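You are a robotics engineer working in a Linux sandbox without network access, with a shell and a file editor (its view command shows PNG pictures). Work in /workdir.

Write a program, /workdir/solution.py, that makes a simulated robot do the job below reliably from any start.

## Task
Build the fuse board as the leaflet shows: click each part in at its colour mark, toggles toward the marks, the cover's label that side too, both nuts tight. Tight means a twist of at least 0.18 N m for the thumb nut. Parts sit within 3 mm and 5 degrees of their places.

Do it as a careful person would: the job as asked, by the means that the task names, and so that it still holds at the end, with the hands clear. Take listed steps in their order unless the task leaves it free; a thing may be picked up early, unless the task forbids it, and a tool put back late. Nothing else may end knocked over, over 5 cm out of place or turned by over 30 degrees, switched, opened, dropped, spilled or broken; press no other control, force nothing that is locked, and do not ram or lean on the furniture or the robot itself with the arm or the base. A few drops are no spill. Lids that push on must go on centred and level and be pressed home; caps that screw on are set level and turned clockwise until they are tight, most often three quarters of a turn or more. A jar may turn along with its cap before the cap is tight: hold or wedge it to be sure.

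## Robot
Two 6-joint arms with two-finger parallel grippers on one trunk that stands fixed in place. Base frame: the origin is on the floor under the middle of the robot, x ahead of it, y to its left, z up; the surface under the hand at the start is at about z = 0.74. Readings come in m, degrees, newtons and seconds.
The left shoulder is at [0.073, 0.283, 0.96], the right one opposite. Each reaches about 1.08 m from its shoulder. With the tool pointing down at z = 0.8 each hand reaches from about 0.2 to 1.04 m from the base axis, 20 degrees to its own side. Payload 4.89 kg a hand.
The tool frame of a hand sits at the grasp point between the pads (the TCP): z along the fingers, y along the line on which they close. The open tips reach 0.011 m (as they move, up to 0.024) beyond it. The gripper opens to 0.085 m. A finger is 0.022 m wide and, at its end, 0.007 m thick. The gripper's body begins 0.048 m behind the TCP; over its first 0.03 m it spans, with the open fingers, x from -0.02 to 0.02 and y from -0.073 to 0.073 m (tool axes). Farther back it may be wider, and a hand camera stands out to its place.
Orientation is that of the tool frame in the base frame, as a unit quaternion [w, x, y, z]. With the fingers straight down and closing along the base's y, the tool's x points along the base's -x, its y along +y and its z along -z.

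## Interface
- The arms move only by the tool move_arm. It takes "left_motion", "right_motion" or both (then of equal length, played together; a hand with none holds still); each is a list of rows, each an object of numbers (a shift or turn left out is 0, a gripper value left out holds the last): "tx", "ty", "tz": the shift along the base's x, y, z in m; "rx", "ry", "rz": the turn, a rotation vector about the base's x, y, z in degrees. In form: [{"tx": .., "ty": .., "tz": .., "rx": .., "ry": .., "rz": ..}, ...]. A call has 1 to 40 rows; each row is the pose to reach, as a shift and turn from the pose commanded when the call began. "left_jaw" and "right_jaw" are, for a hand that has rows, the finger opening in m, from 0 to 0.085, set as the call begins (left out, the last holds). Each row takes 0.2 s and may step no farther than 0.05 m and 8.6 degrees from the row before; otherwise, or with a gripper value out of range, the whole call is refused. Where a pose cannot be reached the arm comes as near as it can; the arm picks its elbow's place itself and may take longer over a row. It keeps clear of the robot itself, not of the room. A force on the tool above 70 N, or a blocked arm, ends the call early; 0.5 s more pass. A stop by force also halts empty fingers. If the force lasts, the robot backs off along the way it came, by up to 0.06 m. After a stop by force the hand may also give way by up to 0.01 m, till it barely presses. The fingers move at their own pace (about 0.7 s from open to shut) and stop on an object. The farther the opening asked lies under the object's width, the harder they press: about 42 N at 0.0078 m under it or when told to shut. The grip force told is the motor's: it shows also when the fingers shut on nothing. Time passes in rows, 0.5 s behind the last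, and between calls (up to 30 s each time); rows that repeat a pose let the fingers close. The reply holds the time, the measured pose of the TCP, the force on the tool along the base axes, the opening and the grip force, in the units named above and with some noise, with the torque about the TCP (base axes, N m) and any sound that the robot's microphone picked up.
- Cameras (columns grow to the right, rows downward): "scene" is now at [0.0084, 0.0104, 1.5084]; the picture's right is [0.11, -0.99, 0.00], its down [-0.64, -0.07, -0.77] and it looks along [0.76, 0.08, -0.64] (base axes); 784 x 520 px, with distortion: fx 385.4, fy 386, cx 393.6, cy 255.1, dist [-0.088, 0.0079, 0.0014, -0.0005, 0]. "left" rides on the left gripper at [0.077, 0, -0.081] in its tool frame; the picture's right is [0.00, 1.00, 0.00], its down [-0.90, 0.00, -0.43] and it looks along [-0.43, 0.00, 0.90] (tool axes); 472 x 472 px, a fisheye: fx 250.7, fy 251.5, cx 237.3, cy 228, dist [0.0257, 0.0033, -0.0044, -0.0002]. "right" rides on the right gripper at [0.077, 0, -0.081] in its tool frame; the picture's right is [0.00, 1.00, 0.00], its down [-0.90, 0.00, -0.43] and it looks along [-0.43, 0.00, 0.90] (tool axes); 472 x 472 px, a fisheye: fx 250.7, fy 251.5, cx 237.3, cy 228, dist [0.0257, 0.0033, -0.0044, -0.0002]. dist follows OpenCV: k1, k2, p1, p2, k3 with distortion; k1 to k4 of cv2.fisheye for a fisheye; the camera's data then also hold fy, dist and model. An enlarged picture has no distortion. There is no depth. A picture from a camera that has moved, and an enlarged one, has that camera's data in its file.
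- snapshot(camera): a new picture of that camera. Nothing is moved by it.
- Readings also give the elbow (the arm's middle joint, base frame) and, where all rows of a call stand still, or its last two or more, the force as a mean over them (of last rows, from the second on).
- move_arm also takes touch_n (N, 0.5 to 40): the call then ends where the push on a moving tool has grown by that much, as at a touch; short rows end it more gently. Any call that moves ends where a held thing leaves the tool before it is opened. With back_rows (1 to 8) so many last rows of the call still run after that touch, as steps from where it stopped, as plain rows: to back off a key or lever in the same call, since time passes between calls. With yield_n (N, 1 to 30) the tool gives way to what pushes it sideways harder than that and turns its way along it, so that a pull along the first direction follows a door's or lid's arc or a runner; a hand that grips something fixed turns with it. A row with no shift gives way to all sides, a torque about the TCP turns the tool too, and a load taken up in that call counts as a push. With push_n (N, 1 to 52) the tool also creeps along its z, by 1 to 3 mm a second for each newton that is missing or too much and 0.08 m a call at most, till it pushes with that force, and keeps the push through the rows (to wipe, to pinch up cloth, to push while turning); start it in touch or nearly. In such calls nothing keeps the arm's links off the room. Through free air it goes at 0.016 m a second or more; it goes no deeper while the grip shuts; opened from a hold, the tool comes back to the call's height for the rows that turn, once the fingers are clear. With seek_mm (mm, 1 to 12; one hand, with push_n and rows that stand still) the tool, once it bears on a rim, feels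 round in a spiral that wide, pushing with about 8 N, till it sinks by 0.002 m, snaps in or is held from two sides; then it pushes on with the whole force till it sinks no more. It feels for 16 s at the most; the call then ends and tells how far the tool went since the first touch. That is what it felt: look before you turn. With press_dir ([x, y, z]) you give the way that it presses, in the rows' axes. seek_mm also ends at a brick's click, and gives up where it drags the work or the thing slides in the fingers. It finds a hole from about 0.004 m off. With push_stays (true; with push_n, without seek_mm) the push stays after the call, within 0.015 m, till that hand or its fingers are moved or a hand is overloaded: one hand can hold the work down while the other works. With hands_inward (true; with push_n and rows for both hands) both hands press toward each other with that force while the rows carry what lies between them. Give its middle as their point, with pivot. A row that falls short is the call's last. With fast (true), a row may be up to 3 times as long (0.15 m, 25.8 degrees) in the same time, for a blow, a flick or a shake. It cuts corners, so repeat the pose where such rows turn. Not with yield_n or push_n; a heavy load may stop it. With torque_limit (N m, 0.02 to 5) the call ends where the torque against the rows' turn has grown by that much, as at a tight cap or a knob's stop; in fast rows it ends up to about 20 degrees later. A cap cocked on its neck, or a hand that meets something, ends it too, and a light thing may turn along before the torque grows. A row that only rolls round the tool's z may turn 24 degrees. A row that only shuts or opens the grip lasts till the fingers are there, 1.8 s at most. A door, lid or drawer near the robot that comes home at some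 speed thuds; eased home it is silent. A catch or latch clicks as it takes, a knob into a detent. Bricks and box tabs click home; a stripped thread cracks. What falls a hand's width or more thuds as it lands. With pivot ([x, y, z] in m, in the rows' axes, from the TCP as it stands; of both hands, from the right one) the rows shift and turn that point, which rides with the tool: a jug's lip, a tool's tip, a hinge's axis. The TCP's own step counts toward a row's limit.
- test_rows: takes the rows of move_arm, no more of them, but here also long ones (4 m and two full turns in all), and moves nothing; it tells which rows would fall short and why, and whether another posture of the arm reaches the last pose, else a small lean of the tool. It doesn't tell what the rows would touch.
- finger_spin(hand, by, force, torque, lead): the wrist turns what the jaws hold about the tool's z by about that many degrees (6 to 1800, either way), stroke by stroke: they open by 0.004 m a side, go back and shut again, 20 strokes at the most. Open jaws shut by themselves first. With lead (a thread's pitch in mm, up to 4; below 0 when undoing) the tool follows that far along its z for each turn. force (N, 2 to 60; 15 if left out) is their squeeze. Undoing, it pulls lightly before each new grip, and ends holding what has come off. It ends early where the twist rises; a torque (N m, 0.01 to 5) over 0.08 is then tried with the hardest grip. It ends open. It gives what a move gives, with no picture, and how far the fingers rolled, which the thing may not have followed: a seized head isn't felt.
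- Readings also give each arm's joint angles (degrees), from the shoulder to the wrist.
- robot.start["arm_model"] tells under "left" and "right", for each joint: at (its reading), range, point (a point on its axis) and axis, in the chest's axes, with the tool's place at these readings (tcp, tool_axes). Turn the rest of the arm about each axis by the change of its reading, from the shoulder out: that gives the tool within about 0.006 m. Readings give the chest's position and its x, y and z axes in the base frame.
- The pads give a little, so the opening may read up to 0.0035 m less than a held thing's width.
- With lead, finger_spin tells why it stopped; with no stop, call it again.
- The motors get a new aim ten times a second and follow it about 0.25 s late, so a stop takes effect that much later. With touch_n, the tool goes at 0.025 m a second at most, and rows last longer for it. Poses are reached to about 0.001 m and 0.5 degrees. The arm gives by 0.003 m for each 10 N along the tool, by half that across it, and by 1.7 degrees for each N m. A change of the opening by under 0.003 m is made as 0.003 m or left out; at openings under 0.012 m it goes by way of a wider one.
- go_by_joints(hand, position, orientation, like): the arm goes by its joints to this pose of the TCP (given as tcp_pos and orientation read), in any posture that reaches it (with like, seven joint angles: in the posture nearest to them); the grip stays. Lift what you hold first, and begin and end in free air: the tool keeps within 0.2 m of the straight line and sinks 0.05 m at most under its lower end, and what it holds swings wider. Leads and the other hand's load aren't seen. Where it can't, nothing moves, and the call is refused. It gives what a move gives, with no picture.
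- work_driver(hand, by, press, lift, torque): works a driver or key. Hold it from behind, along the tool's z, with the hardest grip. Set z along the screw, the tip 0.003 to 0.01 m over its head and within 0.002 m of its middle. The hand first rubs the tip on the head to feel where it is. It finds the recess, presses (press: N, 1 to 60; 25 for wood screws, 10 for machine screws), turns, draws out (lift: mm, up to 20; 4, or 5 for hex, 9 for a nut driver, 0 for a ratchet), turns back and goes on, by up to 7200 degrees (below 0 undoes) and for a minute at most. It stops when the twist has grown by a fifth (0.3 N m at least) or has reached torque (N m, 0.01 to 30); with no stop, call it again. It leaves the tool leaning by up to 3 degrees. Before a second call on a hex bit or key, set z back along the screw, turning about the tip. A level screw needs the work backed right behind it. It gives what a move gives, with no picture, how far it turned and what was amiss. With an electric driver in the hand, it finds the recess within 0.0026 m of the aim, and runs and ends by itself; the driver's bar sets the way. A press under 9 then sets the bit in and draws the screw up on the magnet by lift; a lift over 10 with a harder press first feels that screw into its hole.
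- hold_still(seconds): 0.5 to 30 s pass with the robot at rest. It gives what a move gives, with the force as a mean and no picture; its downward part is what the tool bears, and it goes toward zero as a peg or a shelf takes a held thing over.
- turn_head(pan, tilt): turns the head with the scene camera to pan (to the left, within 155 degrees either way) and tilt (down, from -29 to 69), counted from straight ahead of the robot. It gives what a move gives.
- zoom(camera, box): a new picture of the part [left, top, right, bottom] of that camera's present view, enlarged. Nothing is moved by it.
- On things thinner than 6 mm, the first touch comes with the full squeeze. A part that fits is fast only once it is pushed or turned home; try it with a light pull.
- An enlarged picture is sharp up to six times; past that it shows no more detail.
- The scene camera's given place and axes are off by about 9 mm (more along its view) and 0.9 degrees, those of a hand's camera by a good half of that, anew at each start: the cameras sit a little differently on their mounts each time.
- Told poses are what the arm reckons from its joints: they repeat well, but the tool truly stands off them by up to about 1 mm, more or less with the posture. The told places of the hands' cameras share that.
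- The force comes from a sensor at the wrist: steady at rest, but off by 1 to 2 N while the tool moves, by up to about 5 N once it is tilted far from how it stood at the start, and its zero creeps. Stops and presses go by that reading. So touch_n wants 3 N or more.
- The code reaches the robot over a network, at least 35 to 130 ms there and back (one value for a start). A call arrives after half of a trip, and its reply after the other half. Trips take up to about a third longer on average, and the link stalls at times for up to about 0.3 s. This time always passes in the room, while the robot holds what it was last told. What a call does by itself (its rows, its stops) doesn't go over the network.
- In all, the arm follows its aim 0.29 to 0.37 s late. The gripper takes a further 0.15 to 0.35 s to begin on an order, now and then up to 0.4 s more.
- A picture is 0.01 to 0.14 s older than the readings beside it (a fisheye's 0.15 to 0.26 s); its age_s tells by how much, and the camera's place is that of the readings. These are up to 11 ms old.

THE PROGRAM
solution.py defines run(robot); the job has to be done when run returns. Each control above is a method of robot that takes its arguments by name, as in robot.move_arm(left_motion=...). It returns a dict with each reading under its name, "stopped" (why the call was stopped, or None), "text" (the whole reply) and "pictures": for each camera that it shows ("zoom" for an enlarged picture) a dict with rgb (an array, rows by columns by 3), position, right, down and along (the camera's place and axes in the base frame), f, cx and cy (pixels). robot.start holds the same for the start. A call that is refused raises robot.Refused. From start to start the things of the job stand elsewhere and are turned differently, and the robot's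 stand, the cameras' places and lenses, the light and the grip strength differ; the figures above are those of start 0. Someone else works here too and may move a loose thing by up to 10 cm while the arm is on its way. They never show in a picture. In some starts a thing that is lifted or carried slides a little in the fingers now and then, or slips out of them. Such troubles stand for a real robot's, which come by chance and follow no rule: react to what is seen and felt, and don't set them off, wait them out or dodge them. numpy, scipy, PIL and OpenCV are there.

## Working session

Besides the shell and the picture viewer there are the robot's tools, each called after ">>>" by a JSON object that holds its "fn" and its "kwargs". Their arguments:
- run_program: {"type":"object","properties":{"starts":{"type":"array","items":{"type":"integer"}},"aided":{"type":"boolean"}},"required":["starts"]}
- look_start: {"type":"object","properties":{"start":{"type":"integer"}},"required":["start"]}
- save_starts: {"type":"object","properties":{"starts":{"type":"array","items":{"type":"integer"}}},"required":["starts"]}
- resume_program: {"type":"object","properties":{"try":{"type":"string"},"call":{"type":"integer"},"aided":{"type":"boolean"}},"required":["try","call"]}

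Start 0 reads:
t: 0.0
left_tcp_pos: [0.6466, 0.3396, 0.977]
left_orientation: [0.0, 0.0, 1.0, 0.0]
left_ft_force: [0.0, 0.0, 0.0]
left_moment: [0.0, 0.0, 0.0]
left_opening: 0.0851
left_grip_force: 0.0
left_joint angles: [-5.3, 15.7, 0.0, 96.9, 112.6, 90.0, -5.3]
left_elbow: [0.1749, 0.4241, 1.3691]
right_tcp_pos: [0.5322, -0.1761, 1.0217]
right_orientation: [0.0, 0.0, 1.0, 0.0]
right_ft_force: [0.0, 0.0, 0.0]
right_moment: [0.0, 0.0, 0.0]
right_opening: 0.0851
right_grip_force: 0.0
right_joint angles: [12.7, 5.5, 0.0, 102.2, 107.8, 90.0, 12.8]
right_elbow: [0.098, -0.404, 1.383]
chest position: [0.0001, 0.0002, 0.96]
chest axes: [[1.0, -0.0002, 0.0], [0.0002, 1.0, 0.0], [0.0, 0.0, 1.0]]
head pan, tilt: [6.3, 39.8]
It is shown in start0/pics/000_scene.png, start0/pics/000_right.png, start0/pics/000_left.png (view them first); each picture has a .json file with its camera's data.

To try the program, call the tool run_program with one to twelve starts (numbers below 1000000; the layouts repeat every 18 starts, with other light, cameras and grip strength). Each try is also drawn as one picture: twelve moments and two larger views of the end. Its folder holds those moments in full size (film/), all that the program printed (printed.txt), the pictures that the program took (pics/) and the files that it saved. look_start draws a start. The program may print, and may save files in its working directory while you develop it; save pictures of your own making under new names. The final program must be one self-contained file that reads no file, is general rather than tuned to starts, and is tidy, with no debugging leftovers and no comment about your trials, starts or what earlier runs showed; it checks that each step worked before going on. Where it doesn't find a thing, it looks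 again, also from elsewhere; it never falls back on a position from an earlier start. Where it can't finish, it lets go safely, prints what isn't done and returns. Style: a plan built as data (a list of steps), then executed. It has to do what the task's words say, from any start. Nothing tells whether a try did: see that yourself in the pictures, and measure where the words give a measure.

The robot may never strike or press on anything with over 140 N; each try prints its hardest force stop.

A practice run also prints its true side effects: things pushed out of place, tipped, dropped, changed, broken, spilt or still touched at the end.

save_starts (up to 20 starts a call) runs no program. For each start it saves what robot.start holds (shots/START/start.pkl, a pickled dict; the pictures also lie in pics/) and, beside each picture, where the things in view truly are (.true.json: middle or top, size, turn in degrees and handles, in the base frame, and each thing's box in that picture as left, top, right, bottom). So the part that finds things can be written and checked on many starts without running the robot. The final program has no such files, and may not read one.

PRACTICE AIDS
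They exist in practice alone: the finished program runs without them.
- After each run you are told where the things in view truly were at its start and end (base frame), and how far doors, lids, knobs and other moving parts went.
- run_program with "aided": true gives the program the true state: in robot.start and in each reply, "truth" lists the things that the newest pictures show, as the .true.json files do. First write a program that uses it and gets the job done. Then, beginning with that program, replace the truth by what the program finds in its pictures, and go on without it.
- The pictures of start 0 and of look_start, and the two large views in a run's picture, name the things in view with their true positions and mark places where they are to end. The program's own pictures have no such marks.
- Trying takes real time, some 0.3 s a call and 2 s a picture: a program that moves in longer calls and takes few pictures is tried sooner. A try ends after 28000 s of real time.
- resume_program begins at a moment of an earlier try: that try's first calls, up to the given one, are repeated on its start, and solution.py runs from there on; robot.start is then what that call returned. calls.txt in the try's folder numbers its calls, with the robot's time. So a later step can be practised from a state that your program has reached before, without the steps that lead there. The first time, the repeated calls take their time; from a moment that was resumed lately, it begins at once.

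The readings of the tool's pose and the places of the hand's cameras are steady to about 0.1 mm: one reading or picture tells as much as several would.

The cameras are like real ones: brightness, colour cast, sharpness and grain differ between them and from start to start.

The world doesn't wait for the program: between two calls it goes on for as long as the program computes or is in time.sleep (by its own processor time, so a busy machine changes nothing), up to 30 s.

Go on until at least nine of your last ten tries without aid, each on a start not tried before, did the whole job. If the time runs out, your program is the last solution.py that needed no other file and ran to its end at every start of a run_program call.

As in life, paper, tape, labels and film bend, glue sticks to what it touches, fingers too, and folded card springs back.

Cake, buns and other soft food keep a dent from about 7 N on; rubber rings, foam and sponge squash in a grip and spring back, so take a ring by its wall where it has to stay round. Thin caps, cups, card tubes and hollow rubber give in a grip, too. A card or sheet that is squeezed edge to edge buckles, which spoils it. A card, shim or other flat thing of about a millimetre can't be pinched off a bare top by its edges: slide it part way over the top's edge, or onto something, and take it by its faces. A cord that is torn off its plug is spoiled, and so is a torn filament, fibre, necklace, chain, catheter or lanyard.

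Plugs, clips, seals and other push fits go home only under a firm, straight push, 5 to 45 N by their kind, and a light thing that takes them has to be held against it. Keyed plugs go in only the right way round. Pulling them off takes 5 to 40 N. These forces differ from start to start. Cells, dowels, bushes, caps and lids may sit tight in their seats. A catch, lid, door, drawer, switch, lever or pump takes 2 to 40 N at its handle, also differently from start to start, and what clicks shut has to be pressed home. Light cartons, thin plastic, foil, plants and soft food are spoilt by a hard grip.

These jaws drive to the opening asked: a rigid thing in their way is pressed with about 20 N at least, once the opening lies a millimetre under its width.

```bash
cd /workdir; ls -laR . | head -50; cat start0/pics/*.json; nproc; python3 -c "import cv2, scipy, numpy; print(cv2.__version__, scipy.__version__, numpy.__version__)"
```

```text
.:
total 16
drwxr-xr-x  4 agent agent 4096 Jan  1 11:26 .
drwxr-xr-x 22 root  root  4096 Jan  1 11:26 ..
drwxr-xr-x  2 agent agent 4096 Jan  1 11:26 pics
drwxr-xr-x  3 agent agent 4096 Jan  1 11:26 start0

./pics:
total 8
drwxr-xr-x 2 agent agent 4096 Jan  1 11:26 .
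drwxr-xr-x 4 agent agent 4096 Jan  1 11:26 ..

./start0:
total 12
drwxr-xr-x 3 agent agent 4096 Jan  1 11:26 .
drwxr-xr-x 4 agent agent 4096 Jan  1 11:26 ..
drwxr-xr-x 2 agent agent 4096 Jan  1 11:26 pics

./start0/pics:
total 1284
drwxr-xr-x 2 agent agent   4096 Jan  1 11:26 .
drwxr-xr-x 3 agent agent   4096 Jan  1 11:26 ..
-rw-r--r-- 1 agent agent    271 Jan  1  1970 000_left.json
-rw-r--r-- 1 agent agent 330556 Jan  1  1970 000_left.png
-rw-r--r-- 1 agent agent    271 Jan  1  1970 000_right.json
-rw-r--r-- 1 agent agent 327678 Jan  1  1970 000_right.png
-rw-r--r-- 1 agent agent    275 Jan  1  1970 000_scene.json
-rw-r--r-- 1 agent agent 632640 Jan  1  1970 000_scene.png
{"position": [0.5687, 0.3403, 1.0577], "right": [-0.0019, 1.0, -0.0007], "down": [0.9024, 0.002, 0.4307], "along": [0.4307, 0.0002, -0.9024], "f": 250.7, "cx": 237.3, "cy": 228.0, "fy": 251.5, "dist": [0.0257, 0.0033, -0.0044, -0.0002], "model": "fisheye", "age_s": 0.23}{"position": [0.4558, -0.1762, 1.1029], "right": [-0.0009, 1.0, -0.0002], "down": [0.9023, 0.001, 0.431], "along": [0.431, 0.0002, -0.9023], "f": 250.7, "cx": 237.3, "cy": 228.0, "fy": 251.5, "dist": [0.0257, 0.0033, -0.0044, -0.0002], "model": "fisheye", "age_s": 0.195}{"position": [0.0084, 0.0104, 1.5084], "right": [0.1092, -0.994, 0.0], "down": [-0.6363, -0.0699, -0.7683], "along": [0.7637, 0.0839, -0.6401], "f": 385.4, "cx": 393.6, "cy": 255.1, "fy": 386.0, "dist": [-0.088, 0.0079, 0.0014, -0.0005, 0], "model": "radial", "age_s": 0.037}2
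4.12.0 1.16.1 2.3.5
```

View /workdir/start0/pics/000_scene.png

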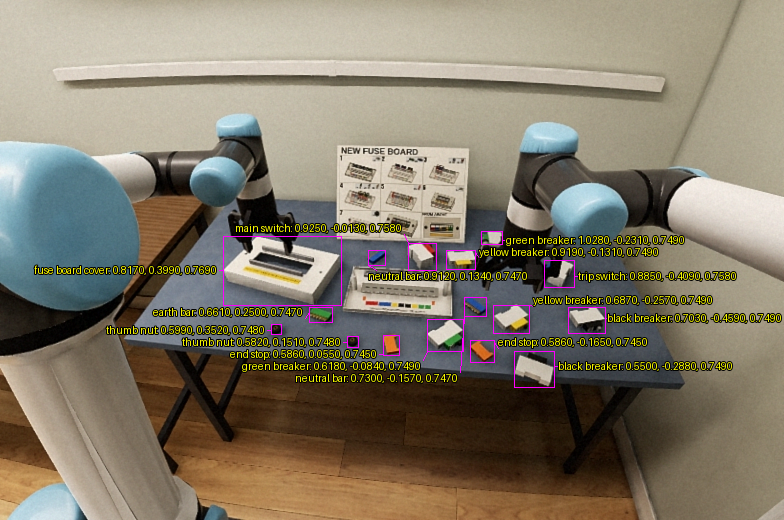

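View /workdir/start0/pics/000_right.png

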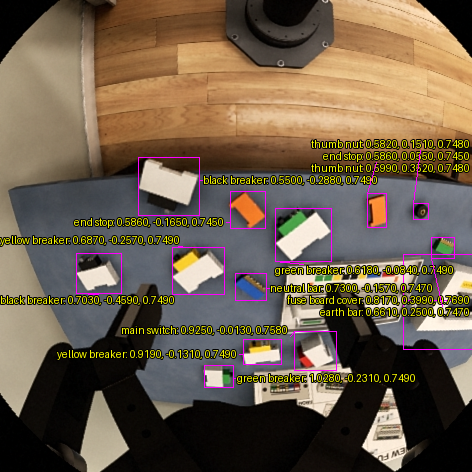

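View /workdir/start0/pics/000_left.png

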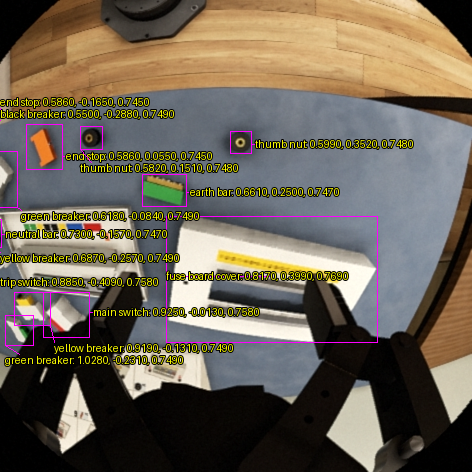

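>>> {"fn": "save_starts", "kwargs": {"starts": [0,1,2,3,4,5,6,7,8,9,10,11,12,13,14,15,16,17]}}

```text
shots/0: start.pkl, pics/000_scene.true.json, pics/000_right.true.json, pics/000_left.true.json
shots/1: start.pkl, pics/000_scene.true.json, pics/000_right.true.json, pics/000_left.true.json
shots/2: start.pkl, pics/000_scene.true.json, pics/000_right.true.json, pics/000_left.true.json
shots/3: start.pkl, pics/000_scene.true.json, pics/000_right.true.json, pics/000_left.true.json
shots/4: start.pkl, pics/000_scene.true.json, pics/000_right.true.json, pics/000_left.true.json
shots/5: start.pkl, pics/000_scene.true.json, pics/000_right.true.json, pics/000_left.true.json
shots/6: start.pkl, pics/000_scene.true.json, pics/000_right.true.json, pics/000_left.true.json
shots/7: start.pkl, pics/000_scene.true.json, pics/000_right.true.json, pics/000_left.true.json
shots/8: start.pkl, pics/000_scene.true.json, pics/000_right.true.json, pics/000_left.true.json
shots/9: start.pkl, pics/000_scene.true.json, pics/000_right.true.json, pics/000_left.true.json
shots/10: start.pkl, pics/000_scene.true.json, pics/000_right.true.json, pics/000_left.true.json
shots/11: start.pkl, pics/000_scene.true.json, pics/000_right.true.json, pics/000_left.true.json
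shots/12: start.pkl, pics/000_scene.true.json, pics/000_right.true.json, pics/000_left.true.json
shots/13: start.pkl, pics/000_scene.true.json, pics/000_right.true.json, pics/000_left.true.json
shots/14: start.pkl, pics/000_scene.true.json, pics/000_right.true.json, pics/000_left.true.json
shots/15: start.pkl, pics/000_scene.true.json, pics/000_right.true.json, pics/000_left.true.json
shots/16: start.pkl, pics/000_scene.true.json, pics/000_right.true.json, pics/000_left.true.json
shots/17: start.pkl, pics/000_scene.true.json, pics/000_right.true.json, pics/000_left.true.json
```

```bash
cd /workdir; cat > solution.py <<'E'
import numpy as np, pickle
def run(robot):
    s=robot.start
    print({k:(v if k not in('pictures',) else list(v)) for k,v in s.items()})
    for box in ([330,135,480,250],[335,150,405,205],[400,150,475,205],[335,195,405,245],[400,195,475,245],[335,255,460,325],[215,230,345,315],[400,225,530,290],[420,290,560,390]):
        r=robot.zoom(camera='scene',box=box)
        print(r['text'])
        print({k:v for k,v in r['pictures']['zoom'].items() if k!='rgb'}, r['pictures']['zoom']['rgb'].shape)
E
```

```text
(no output)
```

>>> {"fn": "run_program", "kwargs": {"starts": [0], "aided": true}}

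```text
start 0: the program ran to its end; ended at 1 s after 9 calls; force stops 0; side effects: none; picture: runs/002_start0/film.png
truly, at the start (base frame, m): fuse board cover middle [0.817, 0.399, 0.769], turned -103.0 degrees; main switch middle [0.925, -0.013, 0.758], turned -56.0 degrees; trip switch middle [0.885, -0.409, 0.758], turned 57.0 degrees; yellow breaker middle [0.919, -0.131, 0.749], turned -169.0 degrees; black breaker middle [0.703, -0.459, 0.749], turned -164.0 degrees; black breaker middle [0.55, -0.288, 0.749], turned -144.0 degrees; yellow breaker middle [0.687, -0.257, 0.749], turned -144.0 degrees; green breaker middle [1.028, -0.231, 0.749], turned 89.0 degrees; green breaker middle [0.618, -0.084, 0.749], turned -138.0 degrees; end stop middle [0.586, -0.165, 0.745], turned 130.0 degrees; thumb nut middle [0.599, 0.352, 0.748], turned -37.0 degrees; end stop middle [0.586, 0.055, 0.745], turned 107.0 degrees; thumb nut middle [0.582, 0.151, 0.748], turned 35.0 degrees; neutral bar middle [0.912, 0.134, 0.747], turned 145.0 degrees; neutral bar middle [0.73, -0.157, 0.747], turned -134.0 degrees; earth bar middle [0.661, 0.25, 0.747], turned -107.0 degrees
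truly, at the end (base frame, m): fuse board cover middle [0.817, 0.399, 0.769], turned -103.0 degrees; main switch middle [0.925, -0.013, 0.758], turned -56.0 degrees; trip switch middle [0.885, -0.409, 0.758], turned 57.0 degrees; yellow breaker middle [0.919, -0.131, 0.749], turned -169.0 degrees; black breaker middle [0.703, -0.459, 0.749], turned -164.0 degrees; black breaker middle [0.55, -0.288, 0.749], turned -144.0 degrees; yellow breaker middle [0.687, -0.257, 0.749], turned -144.0 degrees; green breaker middle [1.028, -0.231, 0.749], turned 89.0 degrees; green breaker middle [0.618, -0.084, 0.749], turned -138.0 degrees; end stop middle [0.586, -0.165, 0.745], turned 130.0 degrees; thumb nut middle [0.599, 0.352, 0.748], turned -37.0 degrees; end stop middle [0.586, 0.055, 0.745], turned 107.0 degrees; thumb nut middle [0.582, 0.151, 0.748], turned 35.0 degrees; neutral bar middle [0.912, 0.134, 0.747], turned 145.0 degrees; neutral bar middle [0.73, -0.157, 0.747], turned -134.0 degrees; earth bar middle [0.661, 0.25, 0.747], turned -107.0 degrees
, -0.07  , -0.7683]), 'along': array([ 0.7637,  0.084 , -0.6401]), 'f': 1719.8, 'cx': 339.9, 'cy': 543.2, 'age_s': 0.021} (521, 784, 3)
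9.33 times; it has an f, cx and cy of its own
{'position': array([0.0084, 0.0104, 1.5084]), 'right': array([ 0.1094, -0.994 ,  0.    ]), 'down': array([-0.6363, -0.07  , -0.7683]), 'along': array([ 0.7637,  0.084 , -0.6401]), 'f': 3593.9, 'cx': 613.6, 'cy': 988.0, 'age_s': 0.037} (521, 784, 3)
9.28 times; it has an f, cx and cy of its own
{'position': array([0.0084, 0.0104, 1.5084]), 'right': array([ 0.1094, -0.994 ,  0.    ]), 'down': array([-0.6363, -0.0701, -0.7683]), 'along': array([ 0.7637,  0.084 , -0.6401]), 'f': 3575.4, 'cx': -20.2, 'cy': 985.6, 'age_s': 0.031} (521, 784, 3)
10.36 times; it has an f, cx and cy of its own
{'position': array([0.0084, 0.0104, 1.5084]), 'right': array([ 0.1094, -0.994 ,  0.    ]), 'down': array([-0.6363, -0.07  , -0.7683]), 'along': array([ 0.7637,  0.0841, -0.6401]), 'f': 3993.2, 'cx': 637.7, 'cy': 625.1, 'age_s': 0.024} (521, 784, 3)
10.34 times; it has an f, cx and cy of its own
{'position': array([0.0084, 0.0103, 1.5084]), 'right': array([ 0.1094, -0.994 ,  0.    ]), 'down': array([-0.6363, -0.07  , -0.7683]), 'along': array([ 0.7637,  0.0841, -0.6401]), 'f': 3985.5, 'cx': -65.4, 'cy': 624.9, 'age_s': 0.027} (521, 784, 3)
6.24 times; it has an f, cx and cy of its own
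{'position': array([0.0084, 0.0103, 1.5084]), 'right': array([ 0.1094, -0.994 ,  0.    ]), 'down': array([-0.6363, -0.07  , -0.7683]), 'along': array([ 0.7637,  0.0841, -0.6401]), 'f': 2405.7, 'cx': 367.0, 'cy': 41.5, 'age_s': 0.044} (521, 784, 3)
5.87 times; it has an f, cx and cy of its own
{'position': array([0.0084, 0.0104, 1.5084]), 'right': array([ 0.1094, -0.994 ,  0.    ]), 'down': array([-0.6363, -0.07  , -0.7683]), 'along': array([ 0.7637,  0.0841, -0.6401]), 'f': 2261.9, 'cx': 1069.7, 'cy': 156.8, 'age_s': 0.027} (521, 784, 3)
5.95 times; it has an f, cx and cy of its own
{'position': array([0.0084, 0.0104, 1.5084]), 'right': array([ 0.1094, -0.994 ,  0.    ]), 'down': array([-0.6363, -0.07  , -0.7683]), 'along': array([ 0.7637,  0.084 , -0.6401]), 'f': 2295.0, 'cx': -38.5, 'cy': 246.1, 'age_s': 0.031} (521, 784, 3)
5.03 times; it has an f, cx and cy of its own
{'position': array([0.0084, 0.0104, 1.5084]), 'right': array([ 0.1094, -0.994 ,  0.    ]), 'down': array([-0.6363, -0.07  , -0.7683]), 'along': array([ 0.7637,  0.084 , -0.6401]), 'f': 1939.0, 'cx': -105.2, 'cy': -175.4, 'age_s': 0.024} (521, 784, 3)
```

```bash
cd /workdir; ls -R runs | head -60; head -c 9000 runs/002_start0/printed.txt; echo; cat shots/0/pics/000_scene.true.json
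```

```text
runs:
002_start0

runs/002_start0:
calls.txt
film
film.png
pics
printed.txt
solution.py

runs/002_start0/film:
00_0s.png
01_0s.png
02_0s.png
03_0s.png
04_0s.png
05_0s.png
06_1s.png
07_1s.png
08_1s.png
09_1s.png
10_1s.png
11_1s.png

runs/002_start0/pics:
000_left.json
000_left.png
000_right.json
000_right.png
000_scene.json
000_scene.png
001_zoom.json
001_zoom.png
002_zoom.json
002_zoom.png
003_zoom.json
003_zoom.png
004_zoom.json
004_zoom.png
005_zoom.json
005_zoom.png
006_zoom.json
006_zoom.png
007_zoom.json
007_zoom.png
008_zoom.json
008_zoom.png
009_zoom.json
009_zoom.png
{'stopped': None, 'text': 't: 0.0\nleft_tcp_pos: [0.6466, 0.3396, 0.977]\nleft_orientation: [0.0, 0.0, 1.0, 0.0]\nleft_ft_force: [0.0, 0.0, 0.0]\nleft_moment: [0.0, 0.0, 0.0]\nleft_opening: 0.0851\nleft_grip_force: 0.0\nleft_joint angles: [-5.3, 15.7, 0.0, 96.9, 112.6, 90.0, -5.3]\nleft_elbow: [0.1749, 0.4241, 1.3691]\nright_tcp_pos: [0.5322, -0.1761, 1.0217]\nright_orientation: [0.0, 0.0, 1.0, 0.0]\nright_ft_force: [0.0, 0.0, 0.0]\nright_moment: [0.0, 0.0, 0.0]\nright_opening: 0.0851\nright_grip_force: 0.0\nright_joint angles: [12.7, 5.5, 0.0, 102.2, 107.8, 90.0, 12.8]\nright_elbow: [0.098, -0.404, 1.383]\nchest position: [0.0001, 0.0002, 0.96]\nchest axes: [[1.0, -0.0002, 0.0], [0.0002, 1.0, 0.0], [0.0, 0.0, 1.0]]\nhead pan, tilt: [6.3, 39.8]', 't': 0.0, 'left_tcp_pos': [0.6466, 0.3396, 0.977], 'left_orientation': [0.0, 0.0, 1.0, 0.0], 'left_ft_force': [0.0, 0.0, 0.0], 'left_moment': [0.0, 0.0, 0.0], 'left_opening': 0.0851, 'left_grip_force': 0.0, 'left_joint angles': [-5.3, 15.7, 0.0, 96.9, 112.6, 90.0, -5.3], 'left_elbow': [0.1749, 0.4241, 1.3691], 'right_tcp_pos': [0.5322, -0.1761, 1.0217], 'right_orientation': [0.0, 0.0, 1.0, 0.0], 'right_ft_force': [0.0, 0.0, 0.0], 'right_moment':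 [0.0, 0.0, 0.0], 'right_opening': 0.0851, 'right_grip_force': 0.0, 'right_joint angles': [12.7, 5.5, 0.0, 102.2, 107.8, 90.0, 12.8], 'right_elbow': [0.098, -0.404, 1.383], 'chest position': [0.0001, 0.0002, 0.96], 'chest axes': [[1.0, -0.0002, 0.0], [0.0002, 1.0, 0.0], [0.0, 0.0, 1.0]], 'head pan, tilt': [6.3, 39.8], 'truth': [{'name': 'fuse board cover', 'centre': [0.817, 0.399, 0.769], 'size': [0.29, 0.17, 0.059], 'yaw': -103.0, 'tilt': 0, 'foot_top_z': [0.74, 0.799]}, {'name': 'main switch', 'centre': [0.925, -0.013, 0.758], 'size': [0.036, 0.08, 0.07], 'yaw': -56.0, 'tilt': 90, 'foot_top_z': [0.74, 0.775]}, {'name': 'trip switch', 'centre': [0.885, -0.409, 0.758], 'size': [0.036, 0.08, 0.07], 'yaw': 57.0, 'tilt': 90, 'foot_top_z': [0.74, 0.775]}, {'name': 'yellow breaker', 'centre': [0.919, -0.131, 0.749], 'size': [0.018, 0.08, 0.07], 'yaw': -169.0, 'tilt': 90, 'foot_top_z': [0.74, 0.757]}, {'name': 'black breaker', 'centre': [0.703, -0.459, 0.749], 'size': [0.018, 0.08, 0.07], 'yaw': -164.0, 'tilt': 90, 'foot_top_z': [0.74, 0.757]}, {'name': 'black breaker', 'centre': [0.55, -0.288, 0.749], 'size': [0.018, 0.08, 0.07], 'yaw': -144.0, 'tilt': 90, 'foot_top_z': [0.74, 0.757]}, {'name': 'yellow breaker', 'centre': [0.687, -0.257, 0.749], 'size': [0.018, 0.08, 0.07], 'yaw': -144.0, 'tilt': 90, 'foot_top_z': [0.74, 0.757]}, {'name': 'green breaker', 'centre': [1.028, -0.231, 0.749], 'size': [0.018, 0.08, 0.07], 'yaw': 89.0, 'tilt': 90, 'foot_top_z': [0.74, 0.757]}, {'name': 'green breaker', 'centre': [0.618, -0.084, 0.749], 'size': [0.018, 0.08, 0.07], 'yaw': -138.0, 'tilt': 90, 'foot_top_z': [0.74, 0.757]}, {'name': 'end stop', 'centre': [0.586, -0.165, 0.745], 'size': [0.01, 0.05, 0.031], 'yaw': 130.0, 'tilt': 90, 'foot_top_z': [0.74, 0.749]}, {'name': 'thumb nut', 'centre':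 [0.599, 0.352, 0.748], 'size': [0.026, 0.026, 0.016], 'yaw': -37.0, 'tilt': 0, 'foot_top_z': [0.74, 0.756]}, {'name': 'end stop', 'centre': [0.586, 0.055, 0.745], 'size': [0.01, 0.05, 0.031], 'yaw': 107.0, 'tilt': 90, 'foot_top_z': [0.74, 0.749]}, {'name': 'thumb nut', 'centre': [0.582, 0.151, 0.748], 'size': [0.026, 0.026, 0.016], 'yaw': 35.0, 'tilt': 0, 'foot_top_z': [0.74, 0.756]}, {'name': 'neutral bar', 'centre': [0.912, 0.134, 0.747], 'size': [0.056, 0.014, 0.027], 'yaw': 145.0, 'tilt': 90, 'foot_top_z': [0.74, 0.754]}, {'name': 'neutral bar', 'centre': [0.73, -0.157, 0.747], 'size': [0.056, 0.014, 0.027], 'yaw': -134.0, 'tilt': 90, 'foot_top_z': [0.74, 0.754]}, {'name': 'earth bar', 'centre': [0.661, 0.25, 0.747], 'size': [0.056, 0.014, 0.027], 'yaw': -107.0, 'tilt': 90, 'foot_top_z': [0.74, 0.754]}], 'pictures': ['scene', 'right', 'left'], 'arm_model': {'left': {'at': [-5.31, 15.66, 0.0, 96.9, 112.59, 89.98, -5.29], 'range': [[-170.0, 170.0], [-95.0, 112.0], [0.0, 0.0], [2.0, 164.0], [-66.0, 273.0], [-170.0, 170.0], [-175.0, 175.0]], 'point': [[0.06, 0.42, 0.0], [0.0728, 0.2826, 0.0], [0.0728, 0.2826, 0.0], [0.1748, 0.4236, 0.4092], [0.5353, 0.4571, 0.2589], [0.5471, 0.3307, 0.2589], [0.6467, 0.3399, 0.1589]], 'axis': [[0.0, 0.0, -1.0], [-0.0925, 0.9957, 0.0], [0.0, 0.0, 0.0], [-0.0925, 0.9957, 0.0], [0.0925, -0.9957, 0.0], [0.9957, 0.0925, 0.0006], [-0.0006, 0.0002, 1.0]], 'slides': [False, False, False, False, False, False, False], 'tcp': [0.6468, 0.3399, 0.0169], 'tool_axes': [[-1.0, -0.0003, -0.0006], [-0.0003, 1.0, -0.0002], [0.0006, -0.0002, -1.0]]}, 'right': {'at': [12.73, 5.52, 0.0, 102.24, 107.81, 89.98, 12.75], 'range': [[-170.0, 170.0], [-95.0, 112.0], [0.0, 0.0], [2.0, 164.0], [-66.0, 273.0], [-170.0, 170.0], [-175.0, 175.0]], 'point': [[0.06, -0.42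, 0.0], [0.0296, -0.2854, 0.0], [0.0296, -0.2854, 0.0], [0.0984, -0.4042, 0.423], [0.4625, -0.3219, 0.3035], [0.4345, -0.198, 0.3035], [0.5322, -0.176, 0.2035]], 'axis': [[0.0, 0.0, 1.0], [-0.2203, 0.9754, 0.0], [0.0, 0.0, 0.0], [-0.2203, 0.9754, 0.0], [0.2203, -0.9754, 0.0], [-0.9754, -0.2203, -0.0009], [0.0008, 0.0006, -1.0]], 'slides': [False, False, False, False, False, False, False], 'tcp': [0.5323, -0.1759, 0.0615], 'tool_axes': [[-1.0, 0.0005, -0.0008], [0.0005, 1.0, 0.0006], [0.0008, 0.0006, -1.0]]}}}
4.46 times; it has an f, cx and cy of its own
{'position': array([0.0085, 0.0103, 1.5084]), 'right': array([ 0.1094, -0.994 ,  0.    ]), 'down': array([-0.6363, -0.07  , -0.7683]), 'along': array([ 0.7637,  0.084 , -0.6401]), 'f': 1719.8, 'cx': 339.9, 'cy': 543.2, 'age_s': 0.021} (521, 784, 3)
9.33 times; it has an f, cx and cy of its own
{'position': array([0.0084, 0.0104, 1.5084]), 'right': array([ 0.1094, -0.994 ,  0.    ]), 'down': array([-0.6363, -0.07  , -0.7683]), 'along': array([ 0.7637,  0.084 , -0.6401]), 'f': 3593.9, 'cx': 613.6, 'cy': 988.0, 'age_s': 0.037} (521, 784, 3)
9.28 times; it has an f, cx and cy of its own
{'position': array([0.0084, 0.0104, 1.5084]), 'right': array([ 0.1094, -0.994 ,  0.    ]), 'down': array([-0.6363, -0.0701, -0.7683]), 'along': array([ 0.7637,  0.084 , -0.6401]), 'f': 3575.4, 'cx': -20.2, 'cy': 985.6, 'age_s': 0.031} (521, 784, 3)
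10.36 times; it has an f, cx and cy of its own
{'position': array([0.0084, 0.0104, 1.5084]), 'right': array([ 0.1094, -0.994 ,  0.    ]), 'down': array([-0.6363, -0.07  , -0.7683]), 'along': array([ 0.7637,  0.0841, -0.6401]), 'f': 3993.2, 'cx': 637.7, 'cy': 625.1, 'age_s': 0.024} (521, 784, 3)
10.34 times; it has an f, cx and cy of its own
{'position': array([0.0084, 0.0103, 1.5084]), 'right': array([ 0.1094, -0.994 ,  0.    ]), 'down': array([-0.6363, -0.07  , -0.7683]), 'along': array([ 0.7637,  0.0841, -0.6401]), 'f': 3985.5, 'cx': -65.4, 'cy': 624.9, 'age_s': 0.027} (521, 784, 3)
6.24 times; it has an f, cx and cy of its own
{'position': array([0.0084, 0.0103, 1.5084]), 'right': array([ 0.1094, -0.994 ,  0.    ]), 'down': array([-0.6363, -0.07  , -0.7683]), 'along': array([ 0.7637,  0.0841, -0.6401]), 'f': 2405.7, 'cx': 367.0, 'cy': 41.5, 'age_s': 0.044} (521, 784, 3)
5.87 times; it has an f, cx and cy of its own
{'position': array([0.0084, 0.0104, 1.5084]), 'right': array([ 0.1094, -0.994 ,  0.    ]), 'down': array([-0.6363, -0.07  , -0.7683]), 'along': array([ 0.7637,  0.0841, -0.6401]), 'f': 2261.9, 'cx': 1069.7, 'cy': 156.8, 'age_s': 0.027} (521, 784, 3)
5.95 times; it has an f, cx and cy of its own
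{'position': array([0.0084, 0.0104, 1.5084]), 'right': array([ 0.1094, -0.994 ,  0.    ]), 'down': array([-0.6363, -0.07  , -0.7683]), 'along': array([ 0.7637,  0.084 , -0.6401]), 'f': 2295.0, 'cx': -38.5, 'cy': 246.1, 'age_s': 0.031} (521, 784, 3)
5.03 times; it has an f, cx and cy of its own
{'position': array([0.0084, 0.0104, 1.5084]), 'right': array([ 0.1094, -0.994 ,  0.    ]), 'down': array([-0.6363, -0.07  , -0.7683]), 'along': array([ 0.7637,  0.084 , -0.6401]), 'f': 1939.0, 'cx': -105.2, 'cy': -175.4, 'age_s': 0.024} (521, 784, 3)

{"time_s": 0.0, "things": [{"name": "fuse board cover", "centre": [0.817, 0.399, 0.769], "size": [0.29, 0.17, 0.059], "yaw": -103.0, "tilt": 0, "foot_top_z": [0.74, 0.799], "box": [223, 236, 341, 305]}, {"name": "main switch", "centre": [0.925, -0.013, 0.758], "size": [0.036, 0.08, 0.07], "yaw": -56.0, "tilt": 90, "foot_top_z": [0.74, 0.775], "box": [408, 243, 436, 270]}, {"name": "trip switch", "centre": [0.885, -0.409, 0.758], "size": [0.036, 0.08, 0.07], "yaw": 57.0, "tilt": 90, "foot_top_z": [0.74, 0.775], "box": [544, 260, 574, 287]}, {"name": "yellow breaker", "centre": [0.919, -0.131, 0.749], "size": [0.018, 0.08, 0.07], "yaw": -169.0, "tilt": 90, "foot_top_z": [0.74, 0.757], "box": [446, 250, 475, 269]}, {"name": "black breaker", "centre": [0.703, -0.459, 0.749], "size": [0.018, 0.08, 0.07], "yaw": -164.0, "tilt": 90, "foot_top_z": [0.74, 0.757], "box": [568, 307, 605, 333]}, {"name": "black breaker", "centre": [0.55, -0.288, 0.749], "size": [0.018, 0.08, 0.07], "yaw": -144.0, "tilt": 90, "foot_top_z": [0.74, 0.757], "box": [514, 351, 554, 387]}, {"name": "yellow breaker", "centre": [0.687, -0.257, 0.749], "size": [0.018, 0.08, 0.07], "yaw": -144.0, "tilt": 90, "foot_top_z": [0.74, 0.757], "box": [493, 305, 529, 333]}, {"name":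 "green breaker", "centre": [1.028, -0.231, 0.749], "size": [0.018, 0.08, 0.07], "yaw": 89.0, "tilt": 90, "foot_top_z": [0.74, 0.757], "box": [481, 231, 502, 244]}, {"name": "green breaker", "centre": [0.618, -0.084, 0.749], "size": [0.018, 0.08, 0.07], "yaw": -138.0, "tilt": 90, "foot_top_z": [0.74, 0.757], "box": [427, 319, 463, 351]}, {"name": "end stop", "centre": [0.586, -0.165, 0.745], "size": [0.01, 0.05, 0.031], "yaw": 130.0, "tilt": 90, "foot_top_z": [0.74, 0.749], "box": [470, 340, 494, 362]}, {"name": "thumb nut", "centre": [0.599, 0.352, 0.748], "size": [0.026, 0.026, 0.016], "yaw": -37.0, "tilt": 0, "foot_top_z": [0.74, 0.756], "box": [271, 324, 281, 334]}, {"name": "end stop", "centre": [0.586, 0.055, 0.745], "size": [0.01, 0.05, 0.031], "yaw": 107.0, "tilt": 90, "foot_top_z": [0.74, 0.749], "box": [383, 335, 399, 355]}, {"name": "thumb nut", "centre": [0.582, 0.151, 0.748], "size": [0.026, 0.026, 0.016], "yaw": 35.0, "tilt": 0, "foot_top_z": [0.74, 0.756], "box": [347, 336, 358, 347]}, {"name": "neutral bar", "centre": [0.912, 0.134, 0.747], "size": [0.056, 0.014, 0.027], "yaw": 145.0, "tilt": 90, "foot_top_z": [0.74, 0.754], "box": [368, 250, 385, 265]}, {"name": "neutral bar", "centre": [0.73, -0.157, 0.747], "size": [0.056, 0.014, 0.027], "yaw": -134.0, "tilt": 90, "foot_top_z": [0.74, 0.754], "box": [464, 297, 486, 316]}, {"name": "earth bar", "centre": [0.661, 0.25, 0.747], "size": [0.056, 0.014, 0.027], "yaw": -107.0, "tilt": 90, "foot_top_z": [0.74, 0.754], "box": [309, 307, 332, 322]}]}
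```

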